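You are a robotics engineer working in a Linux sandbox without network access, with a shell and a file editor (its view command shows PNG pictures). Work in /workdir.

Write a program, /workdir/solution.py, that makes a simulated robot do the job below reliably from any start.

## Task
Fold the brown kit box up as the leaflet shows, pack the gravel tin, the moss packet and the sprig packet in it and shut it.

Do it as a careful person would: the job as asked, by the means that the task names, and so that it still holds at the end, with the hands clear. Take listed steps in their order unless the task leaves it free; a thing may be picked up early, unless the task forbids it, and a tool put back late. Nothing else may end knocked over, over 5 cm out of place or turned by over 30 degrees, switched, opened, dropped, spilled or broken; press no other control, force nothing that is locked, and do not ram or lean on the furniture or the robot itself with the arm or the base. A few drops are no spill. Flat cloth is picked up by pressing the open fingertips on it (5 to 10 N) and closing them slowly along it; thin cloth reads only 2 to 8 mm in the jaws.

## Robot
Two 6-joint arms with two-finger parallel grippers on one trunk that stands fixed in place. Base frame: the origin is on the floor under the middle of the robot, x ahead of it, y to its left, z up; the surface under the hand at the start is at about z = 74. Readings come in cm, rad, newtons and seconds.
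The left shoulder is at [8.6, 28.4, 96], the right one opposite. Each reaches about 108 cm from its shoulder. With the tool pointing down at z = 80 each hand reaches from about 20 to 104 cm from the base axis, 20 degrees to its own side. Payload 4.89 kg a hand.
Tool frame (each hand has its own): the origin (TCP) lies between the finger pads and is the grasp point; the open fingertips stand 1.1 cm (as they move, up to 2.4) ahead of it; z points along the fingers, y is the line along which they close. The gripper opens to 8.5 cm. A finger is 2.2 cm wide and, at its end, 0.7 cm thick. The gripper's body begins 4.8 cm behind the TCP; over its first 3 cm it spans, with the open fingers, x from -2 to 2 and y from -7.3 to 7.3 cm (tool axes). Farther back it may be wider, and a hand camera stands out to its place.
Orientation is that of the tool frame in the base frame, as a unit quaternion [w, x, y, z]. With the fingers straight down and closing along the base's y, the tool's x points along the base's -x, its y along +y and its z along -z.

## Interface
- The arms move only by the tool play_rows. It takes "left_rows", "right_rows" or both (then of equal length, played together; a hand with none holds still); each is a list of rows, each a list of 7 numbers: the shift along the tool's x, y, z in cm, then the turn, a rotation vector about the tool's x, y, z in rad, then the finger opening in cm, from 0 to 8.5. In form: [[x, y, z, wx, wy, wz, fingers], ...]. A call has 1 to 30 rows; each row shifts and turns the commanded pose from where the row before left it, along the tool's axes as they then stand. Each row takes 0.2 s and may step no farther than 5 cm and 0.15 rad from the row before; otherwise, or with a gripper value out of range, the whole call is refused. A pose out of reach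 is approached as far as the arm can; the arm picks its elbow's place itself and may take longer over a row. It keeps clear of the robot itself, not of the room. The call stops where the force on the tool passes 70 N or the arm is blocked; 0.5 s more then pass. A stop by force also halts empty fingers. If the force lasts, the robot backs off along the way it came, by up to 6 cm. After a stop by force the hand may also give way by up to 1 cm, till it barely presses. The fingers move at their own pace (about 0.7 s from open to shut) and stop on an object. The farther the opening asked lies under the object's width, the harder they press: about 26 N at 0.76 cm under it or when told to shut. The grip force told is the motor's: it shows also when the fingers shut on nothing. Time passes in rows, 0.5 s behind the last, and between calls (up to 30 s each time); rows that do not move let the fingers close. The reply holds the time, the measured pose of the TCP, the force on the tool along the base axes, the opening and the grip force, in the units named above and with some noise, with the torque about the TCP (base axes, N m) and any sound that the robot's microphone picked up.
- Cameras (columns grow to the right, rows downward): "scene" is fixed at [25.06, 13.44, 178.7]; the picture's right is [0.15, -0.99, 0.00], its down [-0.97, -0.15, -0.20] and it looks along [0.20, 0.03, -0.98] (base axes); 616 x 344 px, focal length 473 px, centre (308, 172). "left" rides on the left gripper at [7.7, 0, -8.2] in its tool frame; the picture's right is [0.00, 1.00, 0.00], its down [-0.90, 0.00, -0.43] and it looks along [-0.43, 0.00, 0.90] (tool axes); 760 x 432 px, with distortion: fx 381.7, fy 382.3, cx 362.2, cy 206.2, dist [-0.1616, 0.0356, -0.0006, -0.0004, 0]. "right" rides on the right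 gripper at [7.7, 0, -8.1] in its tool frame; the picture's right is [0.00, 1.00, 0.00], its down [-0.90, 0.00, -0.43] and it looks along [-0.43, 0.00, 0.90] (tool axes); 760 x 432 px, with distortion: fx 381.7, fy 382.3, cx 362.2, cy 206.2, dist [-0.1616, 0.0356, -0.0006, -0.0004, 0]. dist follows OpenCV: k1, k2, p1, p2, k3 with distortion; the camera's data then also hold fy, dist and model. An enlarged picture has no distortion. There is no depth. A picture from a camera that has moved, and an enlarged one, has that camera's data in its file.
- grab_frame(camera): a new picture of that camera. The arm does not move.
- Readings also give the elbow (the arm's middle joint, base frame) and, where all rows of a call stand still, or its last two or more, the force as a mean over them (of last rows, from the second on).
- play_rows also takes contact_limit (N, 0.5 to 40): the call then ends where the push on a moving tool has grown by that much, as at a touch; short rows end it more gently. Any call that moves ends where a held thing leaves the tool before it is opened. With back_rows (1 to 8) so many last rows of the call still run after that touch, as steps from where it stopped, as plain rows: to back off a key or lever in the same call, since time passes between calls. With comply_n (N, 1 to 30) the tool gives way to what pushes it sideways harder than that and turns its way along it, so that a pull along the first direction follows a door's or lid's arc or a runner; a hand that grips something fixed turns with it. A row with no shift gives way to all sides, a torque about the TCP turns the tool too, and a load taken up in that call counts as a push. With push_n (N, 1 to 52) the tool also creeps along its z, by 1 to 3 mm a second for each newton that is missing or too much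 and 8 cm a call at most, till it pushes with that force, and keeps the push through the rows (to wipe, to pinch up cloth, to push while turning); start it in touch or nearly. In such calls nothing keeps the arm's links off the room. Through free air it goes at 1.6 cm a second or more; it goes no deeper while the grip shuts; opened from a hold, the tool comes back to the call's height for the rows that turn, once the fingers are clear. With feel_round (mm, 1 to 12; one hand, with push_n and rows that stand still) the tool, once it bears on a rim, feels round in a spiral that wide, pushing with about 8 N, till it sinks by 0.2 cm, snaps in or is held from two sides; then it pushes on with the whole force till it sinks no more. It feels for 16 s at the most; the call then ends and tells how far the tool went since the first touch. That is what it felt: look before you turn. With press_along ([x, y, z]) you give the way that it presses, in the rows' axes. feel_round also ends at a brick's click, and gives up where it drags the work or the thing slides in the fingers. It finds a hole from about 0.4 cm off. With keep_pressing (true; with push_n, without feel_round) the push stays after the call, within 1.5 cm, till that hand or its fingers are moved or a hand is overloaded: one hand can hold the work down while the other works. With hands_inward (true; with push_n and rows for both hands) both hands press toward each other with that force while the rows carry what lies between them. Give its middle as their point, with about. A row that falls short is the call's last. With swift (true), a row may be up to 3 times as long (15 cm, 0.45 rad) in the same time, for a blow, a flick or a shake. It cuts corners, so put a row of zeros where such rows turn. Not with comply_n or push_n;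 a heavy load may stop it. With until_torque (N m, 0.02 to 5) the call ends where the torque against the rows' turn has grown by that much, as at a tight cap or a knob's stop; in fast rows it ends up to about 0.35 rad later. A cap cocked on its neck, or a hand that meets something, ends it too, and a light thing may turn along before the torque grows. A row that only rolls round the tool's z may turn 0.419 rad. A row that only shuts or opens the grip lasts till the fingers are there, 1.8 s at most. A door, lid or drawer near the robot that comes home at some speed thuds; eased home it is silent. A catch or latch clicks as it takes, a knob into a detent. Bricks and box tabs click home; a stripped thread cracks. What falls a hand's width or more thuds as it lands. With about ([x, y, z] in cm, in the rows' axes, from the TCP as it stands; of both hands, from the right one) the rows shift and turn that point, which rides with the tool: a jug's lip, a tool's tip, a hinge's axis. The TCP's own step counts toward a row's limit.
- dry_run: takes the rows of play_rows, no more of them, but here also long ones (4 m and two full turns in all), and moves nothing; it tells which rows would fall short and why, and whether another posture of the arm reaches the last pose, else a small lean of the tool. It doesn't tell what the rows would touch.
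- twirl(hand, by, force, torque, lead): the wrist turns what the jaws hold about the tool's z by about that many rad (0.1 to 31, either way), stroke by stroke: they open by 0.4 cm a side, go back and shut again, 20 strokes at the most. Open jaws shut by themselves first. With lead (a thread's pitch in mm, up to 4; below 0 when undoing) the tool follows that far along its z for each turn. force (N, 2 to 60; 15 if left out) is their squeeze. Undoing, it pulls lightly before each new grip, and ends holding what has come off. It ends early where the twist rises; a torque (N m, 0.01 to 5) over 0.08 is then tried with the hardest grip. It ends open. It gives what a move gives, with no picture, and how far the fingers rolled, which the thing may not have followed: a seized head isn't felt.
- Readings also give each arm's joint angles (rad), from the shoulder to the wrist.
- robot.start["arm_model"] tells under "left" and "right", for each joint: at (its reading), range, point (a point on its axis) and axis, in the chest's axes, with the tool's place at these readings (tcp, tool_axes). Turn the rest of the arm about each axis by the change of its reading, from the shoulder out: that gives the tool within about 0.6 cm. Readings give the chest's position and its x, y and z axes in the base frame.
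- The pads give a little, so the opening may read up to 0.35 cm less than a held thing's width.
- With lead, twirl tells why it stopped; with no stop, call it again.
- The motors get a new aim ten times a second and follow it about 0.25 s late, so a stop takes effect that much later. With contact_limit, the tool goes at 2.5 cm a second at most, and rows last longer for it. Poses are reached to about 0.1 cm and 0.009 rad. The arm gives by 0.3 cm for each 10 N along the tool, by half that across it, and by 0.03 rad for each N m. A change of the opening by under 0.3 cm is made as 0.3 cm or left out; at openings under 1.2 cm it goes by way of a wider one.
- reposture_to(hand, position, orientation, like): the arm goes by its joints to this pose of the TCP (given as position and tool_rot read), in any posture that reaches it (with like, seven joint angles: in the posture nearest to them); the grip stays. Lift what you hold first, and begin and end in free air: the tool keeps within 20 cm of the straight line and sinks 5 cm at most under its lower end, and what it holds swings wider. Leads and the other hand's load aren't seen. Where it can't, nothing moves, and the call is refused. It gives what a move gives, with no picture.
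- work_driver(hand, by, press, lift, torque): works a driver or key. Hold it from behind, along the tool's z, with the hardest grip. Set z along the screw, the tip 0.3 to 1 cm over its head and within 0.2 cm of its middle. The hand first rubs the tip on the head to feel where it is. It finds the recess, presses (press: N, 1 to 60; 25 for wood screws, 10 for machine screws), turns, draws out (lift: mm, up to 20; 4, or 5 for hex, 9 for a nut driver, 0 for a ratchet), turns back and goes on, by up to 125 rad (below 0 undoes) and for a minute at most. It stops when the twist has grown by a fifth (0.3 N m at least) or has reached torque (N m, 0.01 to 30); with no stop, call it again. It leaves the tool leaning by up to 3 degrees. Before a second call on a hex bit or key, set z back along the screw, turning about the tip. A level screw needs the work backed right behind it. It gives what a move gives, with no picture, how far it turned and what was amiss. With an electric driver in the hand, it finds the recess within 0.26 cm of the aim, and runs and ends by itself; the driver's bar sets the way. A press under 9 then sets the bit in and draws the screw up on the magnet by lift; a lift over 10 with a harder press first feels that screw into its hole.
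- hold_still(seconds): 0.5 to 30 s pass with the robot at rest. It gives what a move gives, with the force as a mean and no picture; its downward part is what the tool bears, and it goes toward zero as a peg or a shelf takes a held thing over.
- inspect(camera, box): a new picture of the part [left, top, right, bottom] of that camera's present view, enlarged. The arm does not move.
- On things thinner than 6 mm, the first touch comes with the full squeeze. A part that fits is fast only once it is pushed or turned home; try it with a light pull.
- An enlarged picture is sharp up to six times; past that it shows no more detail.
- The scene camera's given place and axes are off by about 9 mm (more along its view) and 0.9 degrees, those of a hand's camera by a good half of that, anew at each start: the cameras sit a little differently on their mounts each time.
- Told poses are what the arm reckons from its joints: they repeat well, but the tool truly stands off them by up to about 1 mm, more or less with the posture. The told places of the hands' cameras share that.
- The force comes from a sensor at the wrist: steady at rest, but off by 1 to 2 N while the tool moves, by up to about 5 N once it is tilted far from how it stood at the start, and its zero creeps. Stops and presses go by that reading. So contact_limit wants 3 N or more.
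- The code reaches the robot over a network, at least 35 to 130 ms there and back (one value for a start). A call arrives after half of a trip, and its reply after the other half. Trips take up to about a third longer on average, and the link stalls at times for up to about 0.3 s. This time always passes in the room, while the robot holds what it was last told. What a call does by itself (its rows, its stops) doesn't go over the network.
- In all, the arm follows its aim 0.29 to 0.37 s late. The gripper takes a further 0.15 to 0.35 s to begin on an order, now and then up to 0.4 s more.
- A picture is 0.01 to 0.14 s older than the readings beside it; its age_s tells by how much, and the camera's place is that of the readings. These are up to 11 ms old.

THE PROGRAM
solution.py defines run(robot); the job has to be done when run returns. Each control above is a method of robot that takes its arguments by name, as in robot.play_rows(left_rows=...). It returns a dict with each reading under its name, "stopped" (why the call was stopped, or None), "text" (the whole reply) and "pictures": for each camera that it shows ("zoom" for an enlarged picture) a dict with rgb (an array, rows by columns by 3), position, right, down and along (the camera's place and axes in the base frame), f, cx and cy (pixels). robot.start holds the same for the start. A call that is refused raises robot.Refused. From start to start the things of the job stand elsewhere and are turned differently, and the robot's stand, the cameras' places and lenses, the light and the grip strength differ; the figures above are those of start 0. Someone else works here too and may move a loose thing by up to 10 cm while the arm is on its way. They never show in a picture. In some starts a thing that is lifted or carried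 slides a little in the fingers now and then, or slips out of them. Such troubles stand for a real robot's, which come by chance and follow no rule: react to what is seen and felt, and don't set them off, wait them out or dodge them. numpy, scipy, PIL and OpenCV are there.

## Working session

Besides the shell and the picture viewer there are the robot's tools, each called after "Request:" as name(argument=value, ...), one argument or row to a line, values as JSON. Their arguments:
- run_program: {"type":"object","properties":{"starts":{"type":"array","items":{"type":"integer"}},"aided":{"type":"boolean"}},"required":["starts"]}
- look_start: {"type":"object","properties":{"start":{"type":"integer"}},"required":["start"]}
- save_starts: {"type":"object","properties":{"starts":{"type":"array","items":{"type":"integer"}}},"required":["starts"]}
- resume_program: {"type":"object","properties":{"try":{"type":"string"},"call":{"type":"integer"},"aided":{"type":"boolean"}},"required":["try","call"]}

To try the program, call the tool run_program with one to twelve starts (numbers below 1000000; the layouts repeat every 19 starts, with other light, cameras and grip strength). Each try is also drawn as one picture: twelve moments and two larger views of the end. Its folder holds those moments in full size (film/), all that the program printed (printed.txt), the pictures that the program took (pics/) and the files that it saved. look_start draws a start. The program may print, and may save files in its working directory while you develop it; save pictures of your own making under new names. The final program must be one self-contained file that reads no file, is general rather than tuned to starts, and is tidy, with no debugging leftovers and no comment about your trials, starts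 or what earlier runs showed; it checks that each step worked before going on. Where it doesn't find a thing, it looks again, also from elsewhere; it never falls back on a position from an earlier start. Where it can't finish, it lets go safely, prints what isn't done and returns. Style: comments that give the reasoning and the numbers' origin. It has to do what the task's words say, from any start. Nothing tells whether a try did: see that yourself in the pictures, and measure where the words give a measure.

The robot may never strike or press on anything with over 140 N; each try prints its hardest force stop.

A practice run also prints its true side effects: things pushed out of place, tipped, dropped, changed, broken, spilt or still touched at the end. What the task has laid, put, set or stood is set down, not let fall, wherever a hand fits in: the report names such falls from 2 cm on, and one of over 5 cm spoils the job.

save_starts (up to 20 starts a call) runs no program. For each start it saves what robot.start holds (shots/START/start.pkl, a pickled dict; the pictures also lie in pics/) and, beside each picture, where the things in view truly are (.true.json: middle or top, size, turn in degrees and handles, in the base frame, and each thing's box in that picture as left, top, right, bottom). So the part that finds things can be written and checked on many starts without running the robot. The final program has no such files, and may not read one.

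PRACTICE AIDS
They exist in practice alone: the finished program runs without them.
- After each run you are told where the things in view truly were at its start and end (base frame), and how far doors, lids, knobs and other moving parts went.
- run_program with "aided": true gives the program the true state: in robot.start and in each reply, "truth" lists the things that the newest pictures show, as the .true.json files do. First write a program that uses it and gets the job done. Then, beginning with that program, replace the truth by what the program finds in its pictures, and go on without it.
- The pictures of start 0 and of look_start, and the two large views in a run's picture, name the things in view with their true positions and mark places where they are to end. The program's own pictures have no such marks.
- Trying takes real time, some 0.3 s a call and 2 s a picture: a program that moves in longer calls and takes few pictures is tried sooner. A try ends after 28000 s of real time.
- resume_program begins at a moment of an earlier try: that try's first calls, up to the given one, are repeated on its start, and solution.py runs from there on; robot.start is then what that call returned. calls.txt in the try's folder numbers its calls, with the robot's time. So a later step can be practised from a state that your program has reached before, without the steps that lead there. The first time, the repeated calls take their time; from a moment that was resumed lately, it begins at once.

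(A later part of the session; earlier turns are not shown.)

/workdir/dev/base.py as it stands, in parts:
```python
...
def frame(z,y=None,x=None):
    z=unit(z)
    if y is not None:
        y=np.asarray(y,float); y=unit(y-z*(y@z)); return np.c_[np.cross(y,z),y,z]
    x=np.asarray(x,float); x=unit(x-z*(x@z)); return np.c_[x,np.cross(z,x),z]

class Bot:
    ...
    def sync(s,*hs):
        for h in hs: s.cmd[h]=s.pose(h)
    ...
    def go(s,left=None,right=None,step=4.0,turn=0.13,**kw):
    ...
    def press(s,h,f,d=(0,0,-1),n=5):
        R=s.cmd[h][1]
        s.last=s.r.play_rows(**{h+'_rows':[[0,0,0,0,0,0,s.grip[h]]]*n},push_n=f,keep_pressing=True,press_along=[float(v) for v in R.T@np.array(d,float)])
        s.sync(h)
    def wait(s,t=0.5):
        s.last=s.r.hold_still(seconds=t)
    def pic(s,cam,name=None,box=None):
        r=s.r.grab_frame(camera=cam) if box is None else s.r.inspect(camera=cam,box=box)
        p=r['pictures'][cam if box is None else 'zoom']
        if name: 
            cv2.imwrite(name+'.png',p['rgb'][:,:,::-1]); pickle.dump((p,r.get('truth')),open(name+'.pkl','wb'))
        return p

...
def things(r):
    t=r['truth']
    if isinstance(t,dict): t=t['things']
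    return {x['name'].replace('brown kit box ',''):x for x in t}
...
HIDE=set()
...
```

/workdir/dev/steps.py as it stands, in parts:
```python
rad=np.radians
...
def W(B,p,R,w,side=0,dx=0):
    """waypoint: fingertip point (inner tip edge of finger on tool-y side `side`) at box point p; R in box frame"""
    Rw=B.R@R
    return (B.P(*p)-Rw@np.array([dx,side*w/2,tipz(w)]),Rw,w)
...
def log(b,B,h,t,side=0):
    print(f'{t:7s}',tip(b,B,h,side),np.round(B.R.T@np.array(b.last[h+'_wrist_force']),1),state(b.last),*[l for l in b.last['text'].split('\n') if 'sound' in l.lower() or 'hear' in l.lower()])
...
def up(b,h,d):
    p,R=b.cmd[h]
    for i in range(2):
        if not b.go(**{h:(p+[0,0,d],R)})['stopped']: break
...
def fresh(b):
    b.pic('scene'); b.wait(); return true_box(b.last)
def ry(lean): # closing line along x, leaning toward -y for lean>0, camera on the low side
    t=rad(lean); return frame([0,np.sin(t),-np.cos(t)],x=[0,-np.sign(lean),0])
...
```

```bash
cd /workdir; ls runs/046_start0; tail -5 runs/046_start0/calls.txt; cat runs/046_start0/printed.txt | tail -30; cat dev/mont.py; cat dev/t1.py; cat mk.sh; nproc; free -g
```

```text
calls.txt
film
film.png
pics
printed.txt
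s0.pkl
s0.png
s1.pkl
s1.png
solution.py
310 595.8 s play_rows
311 597.0 s play_rows
312 598.0 s play_rows
313 598.1 s grab_frame
314 598.1 s grab_frame
pinch   [ 0.01 -9.33  2.38] [ 0.  -0.8  0. ] LS=89 RS=89 BW=0 LID=-1 LW=92 RW=92 FL=93 | [42.2, -8.0, 74.2] 0 t0
0.97
t       [ 0.04 -9.6   2.4 ] [ 0.1 -0.2 -0.1] LS=89 RS=89 BW=1 LID=-1 LW=92 RW=92 FL=93 | [42.2, -8.1, 75.0] 0 t5
[42.2, 25.0, 77.9] [-0.16, 0.01, 0.0]
t       [ 0.03 -9.9   2.39] [ 0.1 -0.4 -0.4] LS=89 RS=89 BW=1 LID=-1 LW=92 RW=92 FL=93 | [42.2, -8.3, 76.0] 0 t11
[42.1, 24.3, 82.2] [-0.1, -0.07, -0.01]
under   [-0.15 32.15  1.37] [-0.8  2.3 -1. ] LS=89 RS=89 BW=1 LID=-1 LW=92 RW=92 FL=93 | [42.1, -8.3, 76.0] 0 t11
down    [-0.15 31.3   4.92] [-0.2  2.5 -1.7] LS=89 RS=89 BW=18 LW=92 RW=92 FL=93 | [42.2, -8.1, 74.2] 0 t0
45      [-0.19 25.15 14.68] [ 0.3  1.8 -1.3] LS=89 RS=89 BW=42 LID=6 LW=92 RW=92 FL=93 | [42.2, -8.1, 74.2] 0 t0
70      [-0.16 17.74 19.02] [ 0.4  2.4 -1.7] LS=89 RS=89 BW=65 LID=7 LW=92 RW=92 FL=93 | [42.2, -8.1, 74.2] 0 t0
95      [-0.18  8.77 20.27] [ 0.3  2.6 -1.2] LS=89 RS=89 BW=88 LID=9 LW=92 RW=92 FL=93 | [42.2, -8.1, 74.2] 0 t0
held    [ 0.06 -8.68  6.13] [-1.2 -1.2  9.3] LS=89 RS=89 BW=89 LID=8 LW=92 RW=92 FL=93 | [42.2, -8.1, 74.1] 0 t0
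a110    [-0.21  5.48 19.06] [ 0.2  3.8 -0.7] LS=89 RS=89 BW=90 LID=19 LW=92 RW=92 FL=93 | [42.2, -8.1, 74.2] 0 t0
a125    [-0.2   1.96 17.42] [ 0.4  2.8 -0.4] LS=89 RS=89 BW=90 LID=34 LW=92 RW=92 FL=93 | [42.2, -8.1, 74.2] 0 t0
a140    [-0.24 -1.08 15.  ] [-0.1  2.3 -0.2] LS=89 RS=89 BW=90 LID=49 LW=92 RW=92 FL=93 | [42.2, -8.1, 74.1] 0 t0
a150    [-0.23 -2.83 13.03] [0.5 2.5 0.5] LS=89 RS=89 BW=90 LID=59 LW=92 RW=92 FL=93 | [42.2, -8.1, 74.1] 0 t0
a160    [-0.23 -4.4  10.75] [-0.2  2.7  1.7] LS=89 RS=89 BW=90 LID=70 LW=92 RW=92 FL=106 | [42.2, -8.1, 74.1] 0 t0
a165    [-0.22 -5.04  9.55] [0.2 3.1 1.5] LS=89 RS=89 BW=90 LID=75 LW=92 RW=92 FL=114 | [42.2, -8.1, 74.1] 0 t0
import sys,glob,os
from PIL import Image,ImageDraw
# usage: mont.py rundir|- cols scale names...
d=sys.argv[1]
if d=='-': d=sorted(glob.glob('/workdir/runs/*/'),key=os.path.getmtime)[-1]
elif not os.path.isdir(d): d=glob.glob(f'/workdir/runs/{int(d):03d}_*')[0]
cols=int(sys.argv[2]); sc=float(sys.argv[3]); fs=[]
for n in sys.argv[4:]: fs+=sorted(glob.glob(os.path.join(d,n+'.png')))
ims=[Image.open(f).convert('RGB') for f in fs]
w=int(max(i.size[0] for i in ims)*sc); h=int(max(i.size[1] for i in ims)*sc)
W=Image.new('RGB',(w*cols,h*((len(ims)+cols-1)//cols)))
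for k,(i,f) in enumerate(zip(ims,fs)):
    s=min(w/i.size[0],h/i.size[1])
    i=i.resize((int(i.size[0]*s),int(i.size[1]*s)),Image.LANCZOS); ImageDraw.Draw(i).text((4,4),os.path.basename(f)[:-4],fill=(255,255,0)); W.paste(i,((k%cols)*w,(k//cols)*h))
W.save('/workdir/pics/m.png'); print(d,W.size)
def run(robot):
    b=Bot(robot); B=true_box(robot.start,True)
    R0=frame([0,0,-1],x=[0,-1,0])
    hold(b,B,'left',0,4,30,w=3.5)
    b.pic('scene')
    w,s=lift(b,B,'right',(9.15,-4),(1,0),5.3,R0,pre=11); overfold(b,B,'right',w,s,5.3,137)
    B=true_box(b.last)
    w,s=lift(b,B,'right',(-9.15,-4),(-1,0),5.3,R0,pre=11); overfold(b,B,'right',w,s,5.3,137)
    b.pic('scene','s0'); B=true_box(b.last)
    ear(b,B,'right',1,-1,148)
    ear(b,B,'right',-1,-1,148)
    b.pic('scene','s1')
    up(b,'left',8); hold(b,B,'left',0,22,30,f=20)
    ear(b,B,'right',1,1,148)
    ear(b,B,'right',-1,1,148)
    b.go(right=W(B,(0,-22,10),frame([0,0,-1],x=[-1,0,0]),8.5))
    up(b,'left',8); hold(b,B,'left',0,3,30,w=6)
    b.pic('scene','s2')
cd /workdir; cat dev/base.py dev/steps.py dev/${1:-t1}.py > solution.py
2
               total        used        free      shared  buff/cache   available
Mem:               3           0           3           0           0           3
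Swap:              0           0           0
```

```bash
cd /workdir; python3 dev/mont.py 46 2 1.0 s0 s1
```

```text
/workdir/runs/046_start0 (1520, 432)
```

View /workdir/pics/m.png

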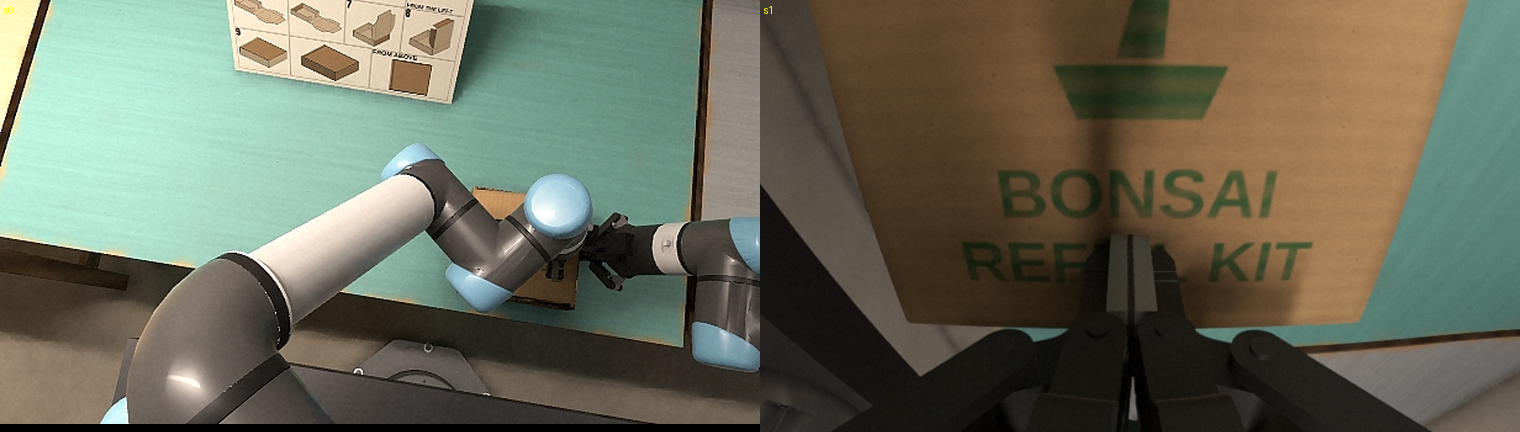

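```bash
cd /workdir; cp dev/t2.py dev/t2_046.py; cat > dev/t2.py <<'EOF'
def run(robot):
    HIDE.update('LFE RFE WT IW LBE RBE'.split())
    b=Bot(robot); b.grip['right']=0; b.grip['left']=0; B=fresh(b); V=frame([0,0,-1],x=[-1,0,0])
    def pl(H,r,a,lean):
        R=ry(-lean); t=rad(a); d=np.array([0,np.cos(t),np.sin(t)]); n=np.array([0,np.sin(t),-np.cos(t)])
        C=np.array([[u,0,0] for u in(-1.1,1.1)])@R.T
        s=-(C@n); k=np.exp(4*(s-s.max())); c=k@C/k.sum()
        return W(B,np.array(H)+(r-c@d)*d+(0.15+s.max())*n,R,0)
    H=(0,9.65,5.45); lean=lambda a:np.interp(a,(100,180),(45,10))
    b.go(left=[pl(H,15.2,x,lean(x)) for x in (166,167)],step=1.5); log(b,B,'left',f'a167')
    b.sync('right'); p,R=b.cmd['right']
    b.go(right=(p+[0,0,0.4],R)); b.sync('right'); b.go(right=(p+[0,-8,3],R)); log(b,B,'left','rout')
    for a in (170,174,177,180,182):
        b.go(left=[pl(H,15.2,x,lean(x)) for x in (a-1,a)],step=1.5); log(b,B,'left',f'a{a}')
    b.wait(5); log(b,B,'left','dwell')
    up(b,'left',3); log(b,B,'left','up'); up(b,'left',10); b.wait(10); log(b,B,'left','up')
    b.go(left=W(B,(0,35,25),V,0),right=W(B,(0,-25,20),V,0))
    b.wait(20);log(b,B,'left','up')
    b.pic('scene','s0'); 
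    for k,v in things(b.last).items(): print(k,v)
EOF
sh mk.sh t2
```

```text
(no output)
```

Request:
resume_program(
  try="046_start0",
  call=314,
  aided=true,
)

```text
start 0: the program ran to its end; ended at 650 s after 17 calls; force stops 0; side effects: none; picture: runs/047_start0/film.png
truly, at the start (base frame, cm): brown kit box middle [42.5, 22.5, 74.1], turned -8.0 degrees; gravel tin middle [48.6, -15.0, 75.0], turned -128.0 degrees; brown kit box inside top [42.5, 22.7, 74.3], turned -8.0 degrees; moss packet middle [36.6, -18.9, 75.0], turned 28.0 degrees; sprig packet middle [67.0, -2.5, 75.0], turned -123.0 degrees; leaflet middle [77.9, 28.3, 87.3], turned -91.0 degrees; brown kit box right lid wing middle [56.8, 45.1, 74.1], turned to 0.0 degrees (shut 90.0, open 0.0); brown kit box right back ear middle [56.0, 32.9, 74.1], turned to 0.0 degrees (shut 90.0, open 0.0); brown kit box lid middle [46.0, 46.4, 74.1], turned to 0.0 degrees (shut 90.0, open 0.0); brown kit box back wall middle [44.3, 34.7, 74.1], turned to -0.0 degrees (shut 90.0, open 0.0); brown kit box right side middle [54.2, 20.8, 74.1], turned to 0.0 degrees (shut 90.0, open 0.0); brown kit box lid flap middle [47.7, 57.6, 74.1], turned to 0.0 degrees (shut 90.0, open 0.0); brown kit box right front ear middle [52.4, 8.6, 74.1], turned to -0.0 degrees (shut 90.0, open 0.0); brown kit box left lid wing middle [35.4, 48.3, 74.1], turned to 0.0 degrees (shut 90.0, open 0.0); brown kit box left back ear middle [32.6, 36.4, 74.1], turned to 0.0 degrees (shut 90.0, open 0.0); brown kit box inner wall middle [39.8, 4.4, 74.1], turned to -0.0 degrees (shut 90.0, open 0.0)
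truly, at the end (base frame, cm): brown kit box middle [42.2, -8.1, 74.1], turned 0.0 degrees; gravel tin middle [46.6, -10.9, 75.3], turned -128.0 degrees; brown kit box inside top [42.2, -7.9, 74.3], turned 0.0 degrees; moss packet middle [39.0, -10.9, 75.3], turned 0.0 degrees; sprig packet middle [42.2, -4.2, 75.3], turned 179.0 degrees; brown kit box lid flap middle [42.2, -13.3, 89.0], turned to 93.2 degrees (shut 90.0, open 0.0); brown kit box wall top middle [42.2, -17.4, 79.5], turned to 89.1 degrees (shut 90.0, open 0.0); brown kit box front wall middle [42.2, -17.8, 76.8], turned to 89.5 degrees (shut 90.0, open 0.0); brown kit box inner wall middle [42.2, -17.1, 76.9], turned to 90.2 degrees (shut 90.0, open 0.0); brown kit box lid middle [42.2, -4.9, 85.1], turned to 59.3 degrees (shut 90.0, open 0.0); brown kit box right lid wing middle [50.8, -6.5, 83.7], turned to 91.9 degrees (shut 90.0, open 0.0); brown kit box left lid wing middle [33.5, -6.4, 83.7], turned to 91.8 degrees (shut 90.0, open 0.0); brown kit box right side middle [51.3, -8.1, 76.8], turned to 89.5 degrees (shut 90.0, open 0.0); brown kit box left side middle [33.0, -8.1, 76.8], turned to 89.5 degrees (shut 90.0, open 0.0); brown kit box back wall middle [42.2, 1.9, 76.8], turned to 82.1 degrees (shut 90.0, open 0.0); brown kit box left back ear middle [35.9, 1.3, 76.8], turned to 89.1 degrees (shut 90.0, open 0.0)
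truly, parts that move: brown kit box right lid wing turns from 90 (shut) to 0 (open) degrees: 0 at the start, 0 to 92 on the way, 91.9 at the end; brown kit box right back ear turns from 90 (shut) to 0 (open) degrees: 0 at the start, 0 to 90 on the way, 90 at the end; brown kit box lid turns from 90 (shut) to 0 (open) degrees: 0 at the start, -1.4 to 91.7 on the way, 59.3 at the end; brown kit box back wall turns from 90 (shut) to 0 (open) degrees: -0 at the start, -0 to 90.5 on the way, 82.1 at the end; brown kit box right side turns from 90 (shut) to 0 (open) degrees: 0 at the start, 0 to 89.5 on the way, 89.5 at the end; brown kit box lid flap turns from 90 (shut) to 0 (open) degrees: 0 at the start, 0 to 117.3 on the way, 93.2 at the end; brown kit box right front ear turns from 90 (shut) to 0 (open) degrees: -0 at the start, -0 to -0 on the way, -0 at the end; brown kit box left lid wing turns from 90 (shut) to 0 (open) degrees: 0 at the start, 0 to 91.9 on the way, 91.8 at the end
74.1] 0 t0
a177    [ 0.07 -6.16  6.61] [0.9 1.5 1.1] LS=89 RS=89 BW=90 LID=87 LW=92 RW=92 FL=93 | [42.2, -8.1, 74.1] 0 t0
a180    [-0.02 -6.24  5.8 ] [0.1 1.3 1.8] LS=89 RS=89 BW=90 LID=90 LW=92 RW=92 FL=93 | [42.2, -8.1, 74.1] 0 t0
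a182    [ 0.01 -6.31  5.26] [0.1 1.2 2.2] LS=89 RS=89 BW=90 LID=92 LW=92 RW=92 FL=93 | [42.2, -8.1, 74.1] 0 t0
dwell   [ 0.02 -6.31  5.24] [0.2 0.9 1.4] LS=90 RS=90 BW=90 LID=92 LW=92 RW=92 FL=93 | [42.2, -8.1, 74.1] 0 t0
up      [ 0.01 -6.29  8.22] [0.4 0.9 0.4] LS=90 RS=90 BW=87 LID=84 LW=92 RW=92 FL=93 | [42.2, -8.1, 74.1] 0 t0
up      [ 0.06 -6.33 18.18] [ 0.6  1.2 -0.3] LS=90 RS=90 BW=82 LID=59 LW=92 RW=92 FL=93 | [42.2, -8.1, 74.1] 0 t0
up      [ 0.1  34.97 25.07] [0.8 0.7 0.6] LS=90 RS=90 BW=82 LID=59 LW=92 RW=92 FL=93 | [42.2, -8.1, 74.1] 0 t0
brown kit box {'name': 'brown kit box', 'centre': [42.2, -8.1, 74.1], 'size': [18.3, 19.3, 0.3], 'yaw': 0.0, 'tilt': 0, 'foot_top_z': [74.0, 74.3]}
lid flap {'name': 'brown kit box lid flap', 'centre': [42.2, -13.3, 89.0], 'handles': [[42.2, -14.1, 87.8]], 'moves': 'turns', 'axis': [1.0, 0.0, 0.0], 'pivot': [42.2, -12.0, 90.8], 'now': 93.2, 'shut_open': [90.0, 0.0]}
lid {'name': 'brown kit box lid', 'centre': [42.2, -4.9, 85.1], 'moves': 'turns', 'axis': [1.0, 0.0, 0.0], 'pivot': [42.2, 2.3, 79.4], 'now': 59.3, 'shut_open': [90.0, 0.0]}
right lid wing {'name': 'brown kit box right lid wing', 'centre': [50.8, -6.5, 83.7], 'handles': [[50.7, -8.4, 83.2]], 'moves': 'turns', 'axis': [0.0, 0.78, -0.62], 'pivot': [50.9, -4.9, 85.1], 'now': 91.9, 'shut_open': [90.0, 0.0]}
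left lid wing {'name': 'brown kit box left lid wing', 'centre': [33.5, -6.4, 83.7], 'handles': [[33.6, -8.4, 83.2]], 'moves': 'turns', 'axis': [0.0, -0.78, 0.62], 'pivot': [33.5, -4.8, 85.1], 'now': 91.8, 'shut_open': [90.0, 0.0]}
right side {'name': 'brown kit box right side', 'centre': [51.3, -8.1, 76.8], 'moves': 'turns', 'axis': [0.0, -1.0, 0.0], 'pivot': [51.3, -8.1, 74.1], 'now': 89.5, 'shut_open': [90.0, 0.0]}
left side {'name': 'brown kit box left side', 'centre': [33.0, -8.1, 76.8], 'moves': 'turns', 'axis': [0.0, 1.0, 0.0], 'pivot': [33.0, -8.1, 74.1], 'now': 89.5, 'shut_open': [90.0, 0.0]}
back wall {'name': 'brown kit box back wall', 'centre': [42.2, 1.9, 76.8], 'moves': 'turns', 'axis': [1.0, 0.0, 0.0], 'pivot': [42.2, 1.6, 74.1], 'now': 82.1, 'shut_open': [90.0, 0.0]}
leaflet {'name': 'leaflet', 'centre': [77.9, 28.3, 87.3], 'size': [42.0, 19.3, 26.5], 'yaw': -91.0, 'tilt': 0, 'foot_top_z': [74.0, 100.5]}
```

```bash
cd /workdir; cat runs/047_start0/printed.txt | head -12; ls pics | head -50; ls runs | tr '\n' ' '; ls runs/001*/ runs/002*/
```

```text
a167    [ 0.01 -5.32  9.19] [-0.   2.5  2.1] LS=89 RS=89 BW=90 LID=76 LW=92 RW=92 FL=116 | [42.2, -8.1, 74.1] 0 t0
rout    [ 0.03 -5.33  9.15] [-0.   2.5  1.4] LS=89 RS=89 BW=90 LID=76 LW=92 RW=92 FL=96 | [42.2, -8.1, 74.1] 0 t0
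a170    [ 0.01 -5.63  8.37] [0.8 1.5 0.5] LS=89 RS=89 BW=90 LID=80 LW=92 RW=92 FL=96 | [42.2, -8.1, 74.1] 0 t0
a174    [ 0.04 -5.96  7.36] [0.6 1.3 1. ] LS=89 RS=89 BW=90 LID=84 LW=92 RW=92 FL=95 | [42.2, -8.1, 74.1] 0 t0
a177    [ 0.07 -6.16  6.61] [0.9 1.5 1.1] LS=89 RS=89 BW=90 LID=87 LW=92 RW=92 FL=93 | [42.2, -8.1, 74.1] 0 t0
a180    [-0.02 -6.24  5.8 ] [0.1 1.3 1.8] LS=89 RS=89 BW=90 LID=90 LW=92 RW=92 FL=93 | [42.2, -8.1, 74.1] 0 t0
a182    [ 0.01 -6.31  5.26] [0.1 1.2 2.2] LS=89 RS=89 BW=90 LID=92 LW=92 RW=92 FL=93 | [42.2, -8.1, 74.1] 0 t0
dwell   [ 0.02 -6.31  5.24] [0.2 0.9 1.4] LS=90 RS=90 BW=90 LID=92 LW=92 RW=92 FL=93 | [42.2, -8.1, 74.1] 0 t0
up      [ 0.01 -6.29  8.22] [0.4 0.9 0.4] LS=90 RS=90 BW=87 LID=84 LW=92 RW=92 FL=93 | [42.2, -8.1, 74.1] 0 t0
up      [ 0.06 -6.33 18.18] [ 0.6  1.2 -0.3] LS=90 RS=90 BW=82 LID=59 LW=92 RW=92 FL=93 | [42.2, -8.1, 74.1] 0 t0
up      [ 0.1  34.97 25.07] [0.8 0.7 0.6] LS=90 RS=90 BW=82 LID=59 LW=92 RW=92 FL=93 | [42.2, -8.1, 74.1] 0 t0
brown kit box {'name': 'brown kit box', 'centre': [42.2, -8.1, 74.1], 'size': [18.3, 19.3, 0.3], 'yaw': 0.0, 'tilt': 0, 'foot_top_z': [74.0, 74.3]}
all0.png
all1.png
blank.png
leaf.png
leafz.png
m.png
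002_start0 003_start0 004_start0 005_start0 006_start0 007_start0 008_start0 009_start0 010_start0 011_start0 012_start0 013_start0 014_start0 015_start0 016_start0 017_start0 018_start0 019_start0 020_start0 021_start0 022_start0 023_start0 024_start0 025_start0 026_start0 027_start0 028_start0 029_start0 030_start0 031_start0 032_start0 033_start0 034_start0 035_start0 036_start0 037_start0 038_start0 039_start0 040_start0 041_start0 042_start0 043_start0 044_start0 045_start0 046_start0 047_start0 runs/002_start0/:
blank0.pkl
blank0.png
blank1.pkl
blank1.png
calls.txt
film
film.png
leaf.pkl
leaf.png
leaf0.pkl
leaf0.png
leaf1.pkl
leaf1.png
leaf2.pkl
leaf2.png
leaf3.pkl
leaf3.png
pics
printed.txt
solution.pyls: cannot access 'runs/001*/': No such file or directory
```

View /workdir/pics/leaf.png

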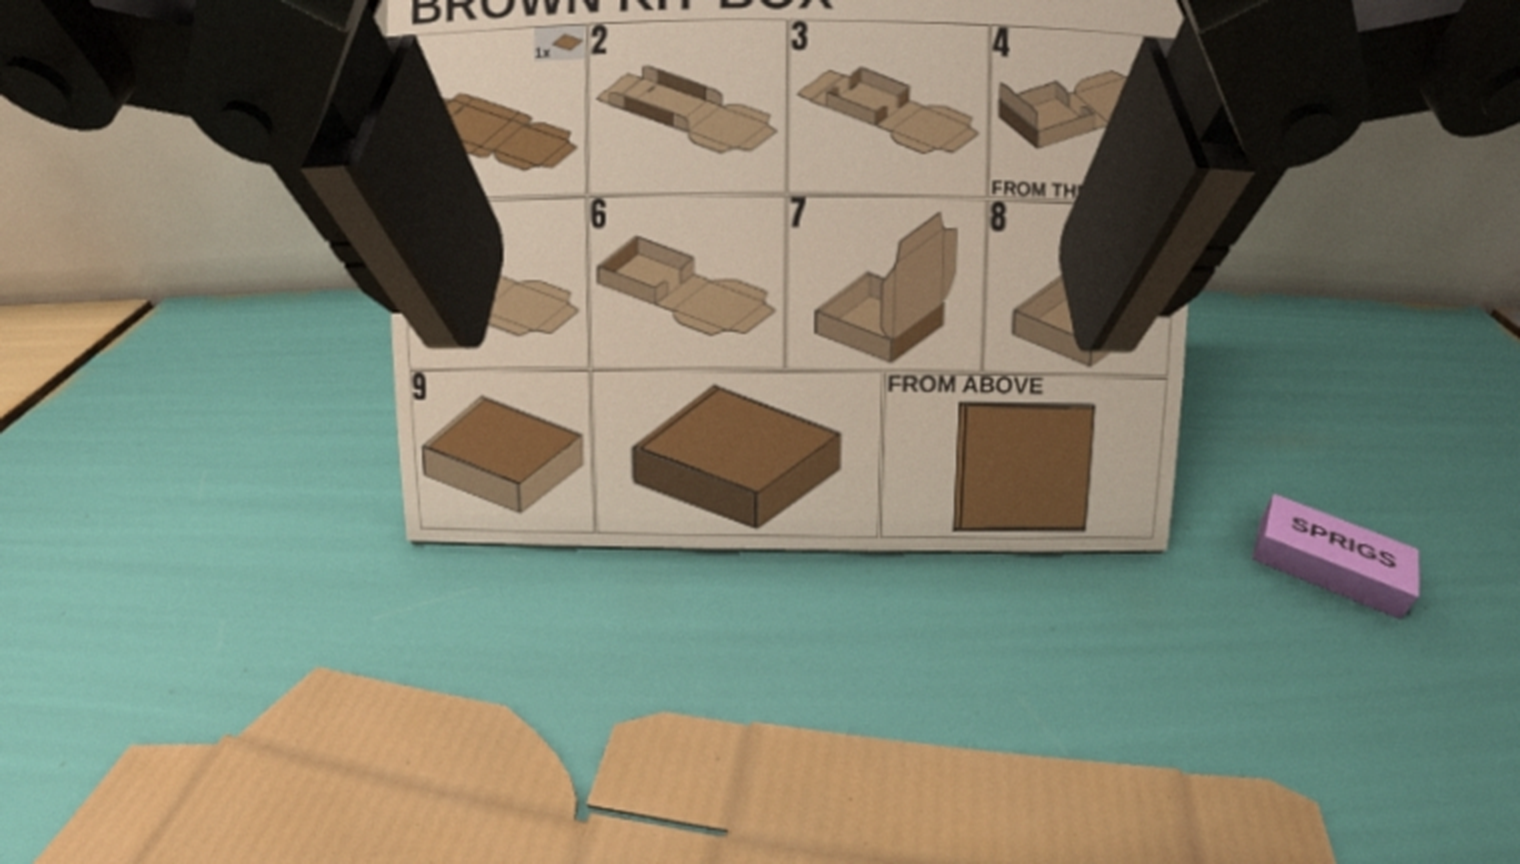

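View /workdir/pics/leafz.png

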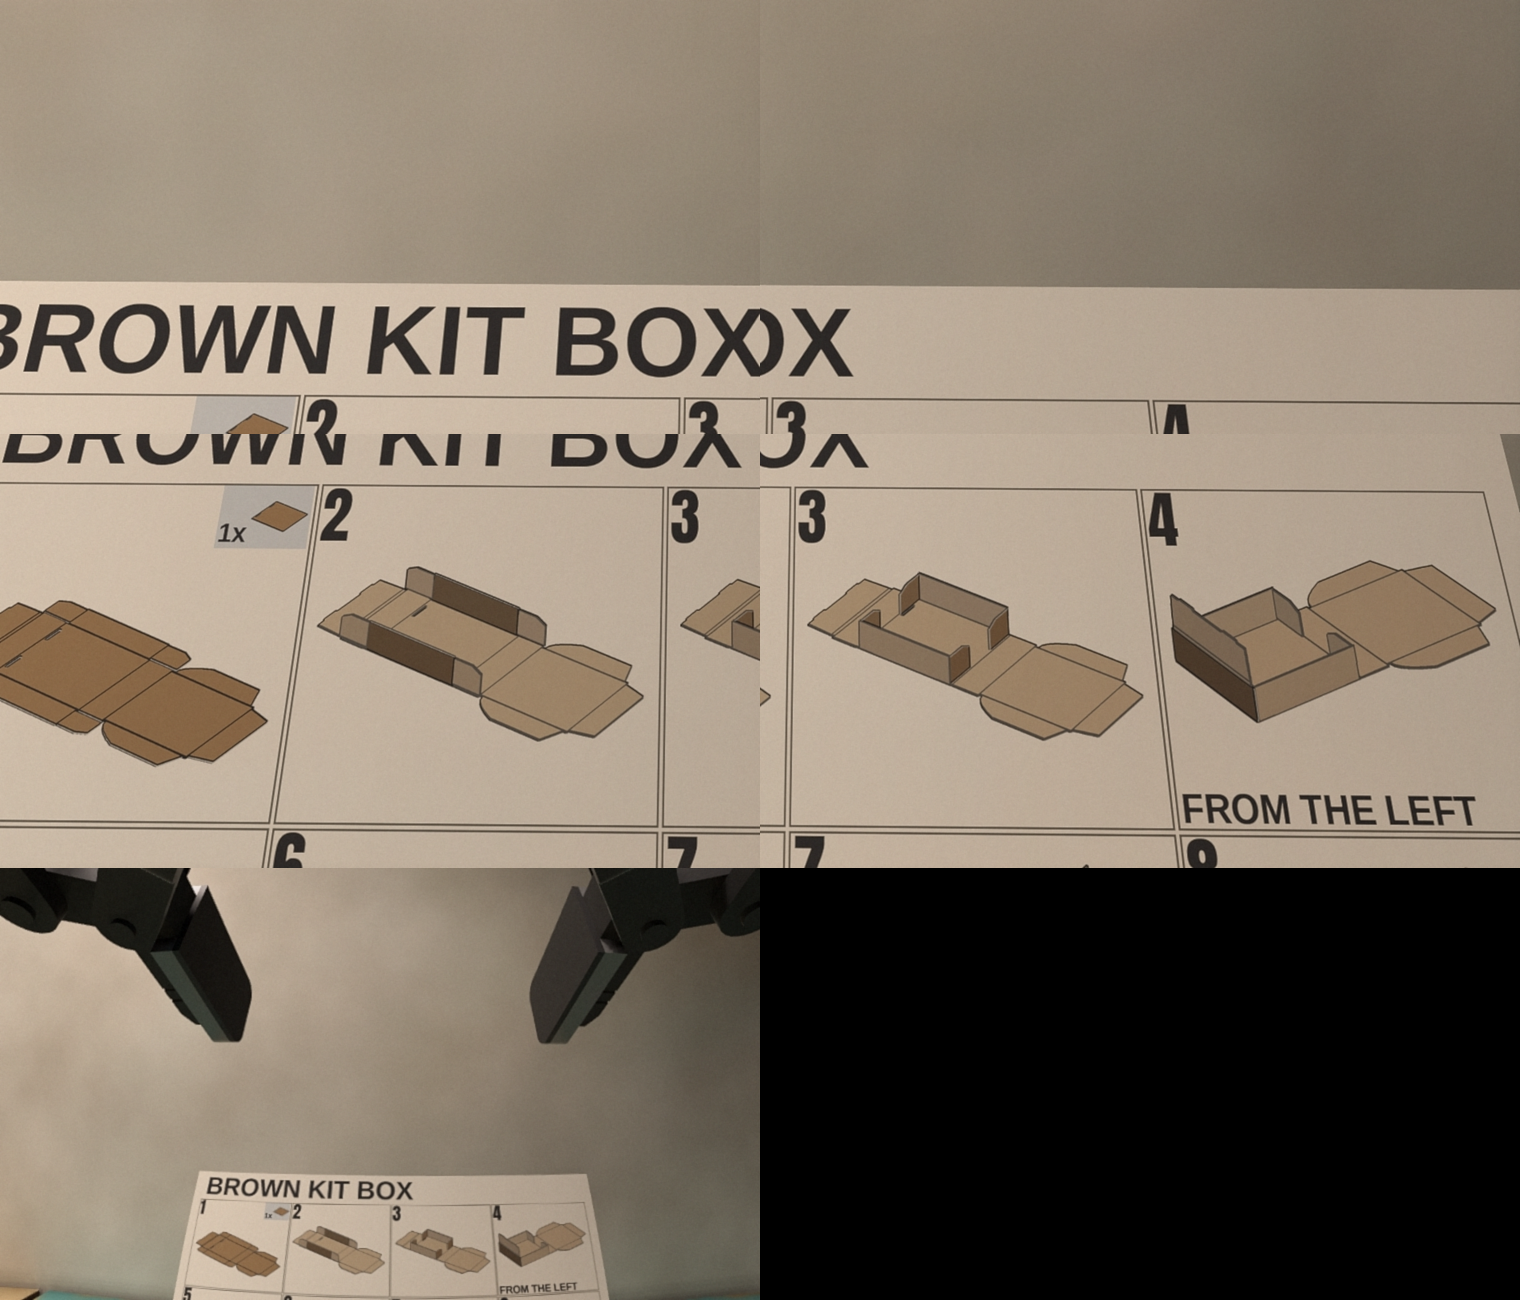

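```bash
cd /workdir; tail -20 runs/047_start0/calls.txt; cat > dev/t2.py <<'EOF'
def run(robot):
    HIDE.update('LFE RFE WT IW LBE RBE LS RS'.split())
    b=Bot(robot); b.grip['right']=0; b.grip['left']=0; B=fresh(b); V=frame([0,0,-1],x=[-1,0,0])
    def pl(H,r,a,lean):
        R=ry(-lean); t=rad(a); d=np.array([0,np.cos(t),np.sin(t)]); n=np.array([0,np.sin(t),-np.cos(t)])
        C=np.array([[u,0,0] for u in(-1.1,1.1)])@R.T
        s=-(C@n); k=np.exp(4*(s-s.max())); c=k@C/k.sum()
        return W(B,np.array(H)+(r-c@d)*d+(0.15+s.max())*n,R,0)
    H=(0,9.65,5.45); lean=lambda a:np.interp(a,(100,180),(45,10))
    def arc(a,c): b.go(left=[pl(H,15.2,x,lean(x)) for x in np.linspace(a,c,8)],step=2.5)
    def free(t):
        for a,c in ((182,176),(176,170),(170,160),(160,130)):
            arc(a,c); log(b,B,'left',f'{t}{c}')
        b.wait(5); log(b,B,'left',t)
    b.wait(30); free('w30'); arc(130,182)
    for i in range(4): b.wait(30)
    free('w120'); arc(130,182)
    for i in range(5): arc(182,130); arc(130,182)
    b.wait(10); free('cyc'); arc(130,182)
    b.press('left',15); b.wait(10); log(b,B,'left','pressed'); print(b.last['text'][-300:]); b.sync('left'); free('prs')
EOF
sh mk.sh t2
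```

```text
312 598.0 s play_rows
313 598.1 s grab_frame
314 598.1 s grab_frame
315 598.2 s grab_frame
316 599.2 s hold_still
317 600.3 s play_rows
318 601.1 s play_rows
319 602.4 s play_rows
320 603.5 s play_rows
321 604.5 s play_rows
322 605.6 s play_rows
323 606.6 s play_rows
324 607.7 s play_rows
325 613.2 s hold_still
326 614.1 s play_rows
327 615.4 s play_rows
328 625.9 s hold_still
329 629.2 s play_rows
330 649.7 s hold_still
331 649.7 s grab_frame
```

Request:
resume_program(
  try="047_start0",
  call=325,
  aided=true,
)

```text
start 0: the program ran to its end; ended at 878 s after 43 calls; force stops 0; side effects: none; picture: runs/048_start0/film.png
truly, at the start (base frame, cm): brown kit box middle [42.5, 22.5, 74.1], turned -8.0 degrees; gravel tin middle [48.6, -15.0, 75.0], turned -128.0 degrees; brown kit box inside top [42.5, 22.7, 74.3], turned -8.0 degrees; moss packet middle [36.6, -18.9, 75.0], turned 28.0 degrees; sprig packet middle [67.0, -2.5, 75.0], turned -123.0 degrees; leaflet middle [77.9, 28.3, 87.3], turned -91.0 degrees; brown kit box right lid wing middle [56.8, 45.1, 74.1], turned to 0.0 degrees (shut 90.0, open 0.0); brown kit box right back ear middle [56.0, 32.9, 74.1], turned to 0.0 degrees (shut 90.0, open 0.0); brown kit box lid middle [46.0, 46.4, 74.1], turned to 0.0 degrees (shut 90.0, open 0.0); brown kit box back wall middle [44.3, 34.7, 74.1], turned to -0.0 degrees (shut 90.0, open 0.0); brown kit box right side middle [54.2, 20.8, 74.1], turned to 0.0 degrees (shut 90.0, open 0.0); brown kit box lid flap middle [47.7, 57.6, 74.1], turned to 0.0 degrees (shut 90.0, open 0.0); brown kit box right front ear middle [52.4, 8.6, 74.1], turned to -0.0 degrees (shut 90.0, open 0.0); brown kit box left lid wing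 middle [35.4, 48.3, 74.1], turned to 0.0 degrees (shut 90.0, open 0.0); brown kit box left back ear middle [32.6, 36.4, 74.1], turned to 0.0 degrees (shut 90.0, open 0.0); brown kit box inner wall middle [39.8, 4.4, 74.1], turned to -0.0 degrees (shut 90.0, open 0.0)
truly, at the end (base frame, cm): brown kit box middle [42.2, -8.0, 74.1], turned 0.0 degrees; gravel tin middle [46.6, -10.8, 75.3], turned -128.0 degrees; moss packet middle [39.0, -10.8, 75.3], turned 0.0 degrees; sprig packet middle [42.3, -4.1, 75.3], turned 179.0 degrees; brown kit box lid middle [42.2, -5.0, 84.8], turned to 61.0 degrees (shut 90.0, open 0.0); brown kit box lid flap middle [42.2, -13.6, 88.4], turned to 93.2 degrees (shut 90.0, open 0.0); brown kit box wall top middle [42.2, -17.3, 79.5], turned to 88.9 degrees (shut 90.0, open 0.0); brown kit box front wall middle [42.2, -17.7, 76.8], turned to 89.5 degrees (shut 90.0, open 0.0); brown kit box inner wall middle [42.2, -17.0, 76.9], turned to 90.3 degrees (shut 90.0, open 0.0); brown kit box left lid wing middle [33.5, -6.5, 83.4], turned to 91.2 degrees (shut 90.0, open 0.0); brown kit box right lid wing middle [50.8, -6.6, 83.4], turned to 91.3 degrees (shut 90.0, open 0.0); brown kit box back wall middle [42.2, 2.0, 76.8], turned to 82.7 degrees (shut 90.0, open 0.0); brown kit box left side middle [33.0, -8.0, 76.8], turned to 89.5 degrees (shut 90.0, open 0.0); brown kit box right side middle [51.4, -8.0, 76.8], turned to 89.5 degrees (shut 90.0, open 0.0); brown kit box left back ear middle [36.0, 1.4, 76.8], turned to 89.1 degrees (shut 90.0, open 0.0); brown kit box right back ear middle [48.5, 1.4, 76.8], turned to 89.1 degrees (shut 90.0, open 0.0)
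truly, parts that move: brown kit box right lid wing turns from 90 (shut) to 0 (open) degrees: 0 at the start, 0 to 91.9 on the way, 91.3 at the end; brown kit box right back ear turns from 90 (shut) to 0 (open) degrees: 0 at the start, 0 to 89.1 on the way, 89.1 at the end; brown kit box lid turns from 90 (shut) to 0 (open) degrees: 0 at the start, 0 to 92.4 on the way, 61 at the end; brown kit box back wall turns from 90 (shut) to 0 (open) degrees: -0 at the start, -0 to 90.5 on the way, 82.7 at the end; brown kit box right side turns from 90 (shut) to 0 (open) degrees: 0 at the start, 0 to 89.5 on the way, 89.5 at the end; brown kit box lid flap turns from 90 (shut) to 0 (open) degrees: 0 at the start, 0 to 117.3 on the way, 93.2 at the end; brown kit box right front ear turns from 90 (shut) to 0 (open) degrees: -0 at the start, -0 to -0 on the way, -0 at the end; brown kit box left lid wing turns from 90 (shut) to 0 (open) degrees: 0 at the start, 0 to 91.8 on the way, 91.2 at the end
6] FW=90 BW=88 LID=89 LW=92 RW=92 FL=93 | [42.2, -8.1, 74.1] 0 t0
w30170  [-0.02 -5.62  8.33] [0.5 1.3 0.2] FW=90 BW=87 LID=84 LW=92 RW=92 FL=93 | [42.2, -8.1, 74.1] 0 t0
w30160  [-0.09 -4.45 10.74] [ 0.4  1.1 -0.4] FW=90 BW=86 LID=75 LW=92 RW=92 FL=93 | [42.2, -8.1, 74.1] 0 t0
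w30130  [-0.06  0.85 16.69] [ 0.3  1.6 -0.9] FW=90 BW=82 LID=60 LW=92 RW=92 FL=93 | [42.2, -8.1, 74.1] 0 t0
w30     [-0.07  0.83 16.68] [ 0.4  1.6 -0.7] FW=90 BW=82 LID=60 LW=92 RW=92 FL=93 | [42.2, -8.1, 74.1] 0 t0
w120176 [-0.09 -6.05  6.89] [ 0.7  1.6 -0.2] FW=90 BW=87 LID=89 LW=92 RW=92 FL=93 | [42.2, -8.1, 74.1] 0 t0
w120170 [-0.05 -5.6   8.39] [0.5 1.  0. ] FW=90 BW=87 LID=83 LW=92 RW=92 FL=93 | [42.2, -8.1, 74.1] 0 t0
w120160 [-0.04 -4.52 10.79] [0.5 1.5 0. ] FW=90 BW=86 LID=75 LW=92 RW=92 FL=93 | [42.2, -8.1, 74.1] 0 t0
w120130 [-0.04  0.85 16.77] [ 0.1  1.6 -1. ] FW=90 BW=83 LID=61 LW=91 RW=92 FL=93 | [42.2, -8.1, 74.1] 0 t0
w120    [-0.04  0.84 16.76] [ 0.3  1.9 -0.9] FW=90 BW=83 LID=61 LW=91 RW=92 FL=93 | [42.2, -8.1, 74.1] 0 t0
cyc176  [-0.03 -6.13  6.96] [0.7 1.2 1. ] FW=90 BW=87 LID=88 LW=91 RW=91 FL=93 | [42.2, -8.0, 74.1] 0 t0
cyc170  [-0.   -5.65  8.44] [1.1 1.6 0.5] FW=90 BW=87 LID=83 LW=91 RW=91 FL=93 | [42.2, -8.0, 74.1] 0 t0
cyc160  [-0.06 -4.5  10.82] [0.9 1.8 0.4] FW=90 BW=86 LID=75 LW=91 RW=91 FL=93 | [42.2, -8.0, 74.1] 0 t0
cyc130  [-0.1   0.76 16.77] [ 0.4  2.4 -0.1] FW=90 BW=83 LID=61 LW=91 RW=91 FL=93 | [42.2, -8.0, 74.1] 0 t0
cyc     [-0.1   0.74 16.77] [ 0.8  2.7 -0.7] FW=90 BW=83 LID=61 LW=91 RW=91 FL=93 | [42.2, -8.0, 74.1] 0 t0
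pressed [-0.   -6.47  5.2 ] [-1.2  1.6 15.6] FW=90 BW=90 LID=92 LW=91 RW=91 FL=94 | [42.2, -8.0, 74.1] 0 t0

right_moment: [0.18, 0.07, 0.04]
right_grip_width: 0.0
right_finger_force: 21.2
right_joint angles: [-0.264, -0.002, 0.0, 2.478, 2.327, 1.072, -1.873]
right_elbow: [6.11, -41.3, 138.5]
chest position: [-0.01, 0.02, 95.99]
chest axes: [[1.0, 0.0, 0.0003], [0.0, 1.0, -0.0001], [-0.0003, 0.0001, 1.0]]
prs176  [ 0.   -5.96  6.18] [0.4 1.4 0.5] FW=90 BW=88 LID=91 LW=91 RW=91 FL=93 | [42.2, -8.0, 74.1] 0 t0
prs170  [-0.03 -5.57  7.75] [0.3 1.3 0.2] FW=90 BW=87 LID=86 LW=91 RW=91 FL=93 | [42.2, -8.0, 74.1] 0 t0
prs160  [-0.03 -4.42 10.14] [0.9 1.6 0.1] FW=90 BW=86 LID=77 LW=91 RW=91 FL=93 | [42.2, -8.0, 74.1] 0 t0
prs130  [-0.    0.87 16.11] [ 0.8  2.4 -0.9] FW=90 BW=83 LID=61 LW=91 RW=91 FL=93 | [42.2, -8.0, 74.1] 0 t0
prs     [-0.03  0.91 16.12] [ 0.6  2.3 -0.4] FW=90 BW=83 LID=61 LW=91 RW=91 FL=93 | [42.2, -8.0, 74.1] 0 t0
```

```bash
cd /workdir
sed -n '/^def run/,$p' runs/044_start0/solution.py; sed -n '/^def run/,$p' runs/043_start0/solution.py;  sed -n '/^def run/,$p' runs/042_start0/solution.py; sed -n '/^def run/,$p' runs/035_start0/solution.py
```

```text
def run(robot):
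    HIDE.update('LFE RFE WT LS RS FW IW LBE RBE'.split())
    b=Bot(robot); B=fresh(b); V=frame([0,0,-1],x=[-1,0,0]); O=Box((0,0),0)
    b.grip['right']=5; up(b,'right',3); b.sync('right'); R=ry(25)
    b.go(right=W(B,(0,19.5,1.5),R,5)); log(b,B,'right','re')
    b.go(right=W(B,(0,19.5,-0.2),R,5),step=0.15,contact_limit=6); b.press('right',40); log(b,B,'right','held')
    b.go(left=W(B,(0,40,16),V,3)); B=fresh(b)
    fold(b,B,'left',(0,33.25),(0,1),4.45,V,160,gap=3); B=fresh(b)
    Y=frame([0,0,-1],x=[0,1,0])
    b.go(left=W(B,(5,31,12),Y,8.5))
    fold(b,B,'left',(8.67,28),(1,0),4.63,Y,160); B=fresh(b)
    fold(b,B,'left',(-8.67,28),(-1,0),4.63,Y,160); B=fresh(b)
    b.go(left=W(B,(0,45,20),V,8.5)); up(b,'right',12); b.pic('scene','s1'); b.wait(3); log(b,B,'right','end')
def run(robot):
    HIDE.update('LFE RFE WT LS RS FW IW LBE RBE'.split())
    b=Bot(robot); B=fresh(b); V=frame([0,0,-1],x=[-1,0,0]); O=Box((0,0),0)
    b.go(left=W(O,(50,55,25),V,8.5))
    T={'moss packet':dict(centre=[36.6,-18.9],yaw=28),'sprig packet':dict(centre=[67,-2.5],yaw=-123),'gravel tin':dict(centre=[48.6,-15],yaw=0)}
    for name,wd,spot in (('moss packet',4.5,(-3.2,-2.8)),('gravel tin',5.3,(4.4,-2.8)),('sprig packet',4,(0,4))):
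        t=T[name]; c=t['centre']; a=(t['yaw']+90)%180-90
        I=Box(c,rad(a))
        b.go(right=[W(I,(0,0,10),V,wd+2.5),W(I,(0,0,0.9),V,wd+2.5)]); b.sync('right')
        b.wait(2); F0=np.array(b.last['right_wrist_force'])
        p,R=b.cmd['right']; b.go(right=[(p,R,wd-0.8)]*5)
        b.go(right=(p+[0,0,7],R),step=2); b.wait(2); print(name,b.last['right_grip_width'],b.last['right_finger_force'],np.array(b.last['right_wrist_force'])-F0)
        Rp=B.R@V; q=B.P(*spot,p[2]-74+0.3)
        b.go(right=[(q+[0,0,6.7],Rp)]); b.go(right=[(q+[0,0,0.05],Rp)],step=1.5); log(b,B,'right','put')
        b.go(right=[(q+[0,0,0.05],Rp,wd+1.0)]*4); log(b,B,'right','open'); b.go(right=(q+[0,0,9],Rp))
    B=fresh(b)
    p=np.array([0,-9.32,2.6]); pinch(b,B,'right',p,V)
    G=Box((42,-8),0)
    b.go(right=W(G,p,V,0),step=2); log(b,G,'right','drag')
    unpinch(b,'right'); B=fresh(b); log(b,B,'right','rel')
    R=ry(20)
    b.go(right=W(B,(0,19,13),R,5)); b.pic('scene','s0')
    for z in (6,4,2,0.8): b.go(right=W(B,(0,21-z/4,z),R,5),step=1); log(b,B,'right',f'z{z}')
    b.go(right=W(B,(0,21,-0.2),R,5),step=0.15,contact_limit=6); b.press('right',40); log(b,B,'right','held')
    b.pic('scene','s1'); B=fresh(b)
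def run(robot):
    HIDE.update('LFE RFE WT'.split())
    b=Bot(robot); B=fresh(b)
    up(b,'right',10); b.sync('right'); V=frame([0,0,-1],x=[-1,0,0])
    b.go(right=W(B,(0,-40,20),V,8.5))
    t=rad(45); R=frame([0,np.sin(t),-np.cos(t)],x=[0,1,0]); p=np.array([9.15,7.2,1.9])
    b.go(left=W(B,(9,5,14),R,3))
    pinch(b,B,'left',p,R)
    piv=np.array([0,9.65,0.15])
    tl=lambda a:W(B,piv+rotx(-a)@(p-piv)-[0,0,0.1],rotx(-a)@R,0)
    for a in range(15,91,15):
        b.go(left=[tl(a-k) for k in(10,5,0)],step=0.5); log(b,B,'left',f'a{a}'); print(b.last['left_moment'])
    b.pic('scene','s0'); b.wait(5)
    for a in range(60,-1,-30):
        b.go(left=[tl(a+k) for k in(25,20,15,10,5,0)],step=0.5); log(b,B,'left',f'a{a}')
    unpinch(b,'left'); B=fresh(b); log(b,B,'left',f'end')
def run(robot):
    b=Bot(robot); b.pic('scene'); b.wait(); B=true_box(b.last)
    up(b,'left',8); up(b,'right',6)
    hold(b,B,'right',0,-2,-30,f=30,w=6,high=12)
    b.pic('scene'); b.wait(); B=true_box(b.last)
    ear2(b,B,'left',1,1,148,0)
    ear2(b,B,'left',-1,1,148,20)
    b.go(left=W(B,(5,24,12),frame([0,0,-1],x=[0,1,0]),8.5))
    up(b,'right',2)
    hold(b,B,'right',0,5,-30,f=40,w=8.5,high=3)
    b.pic('scene','s0'); b.wait(); B=true_box(b.last)
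    liftside(b,B,'left',1,13.3,9.65,13,60,5)
    b.pic('scene','s1'); b.wait(3); log(b,B,'left','end')
```

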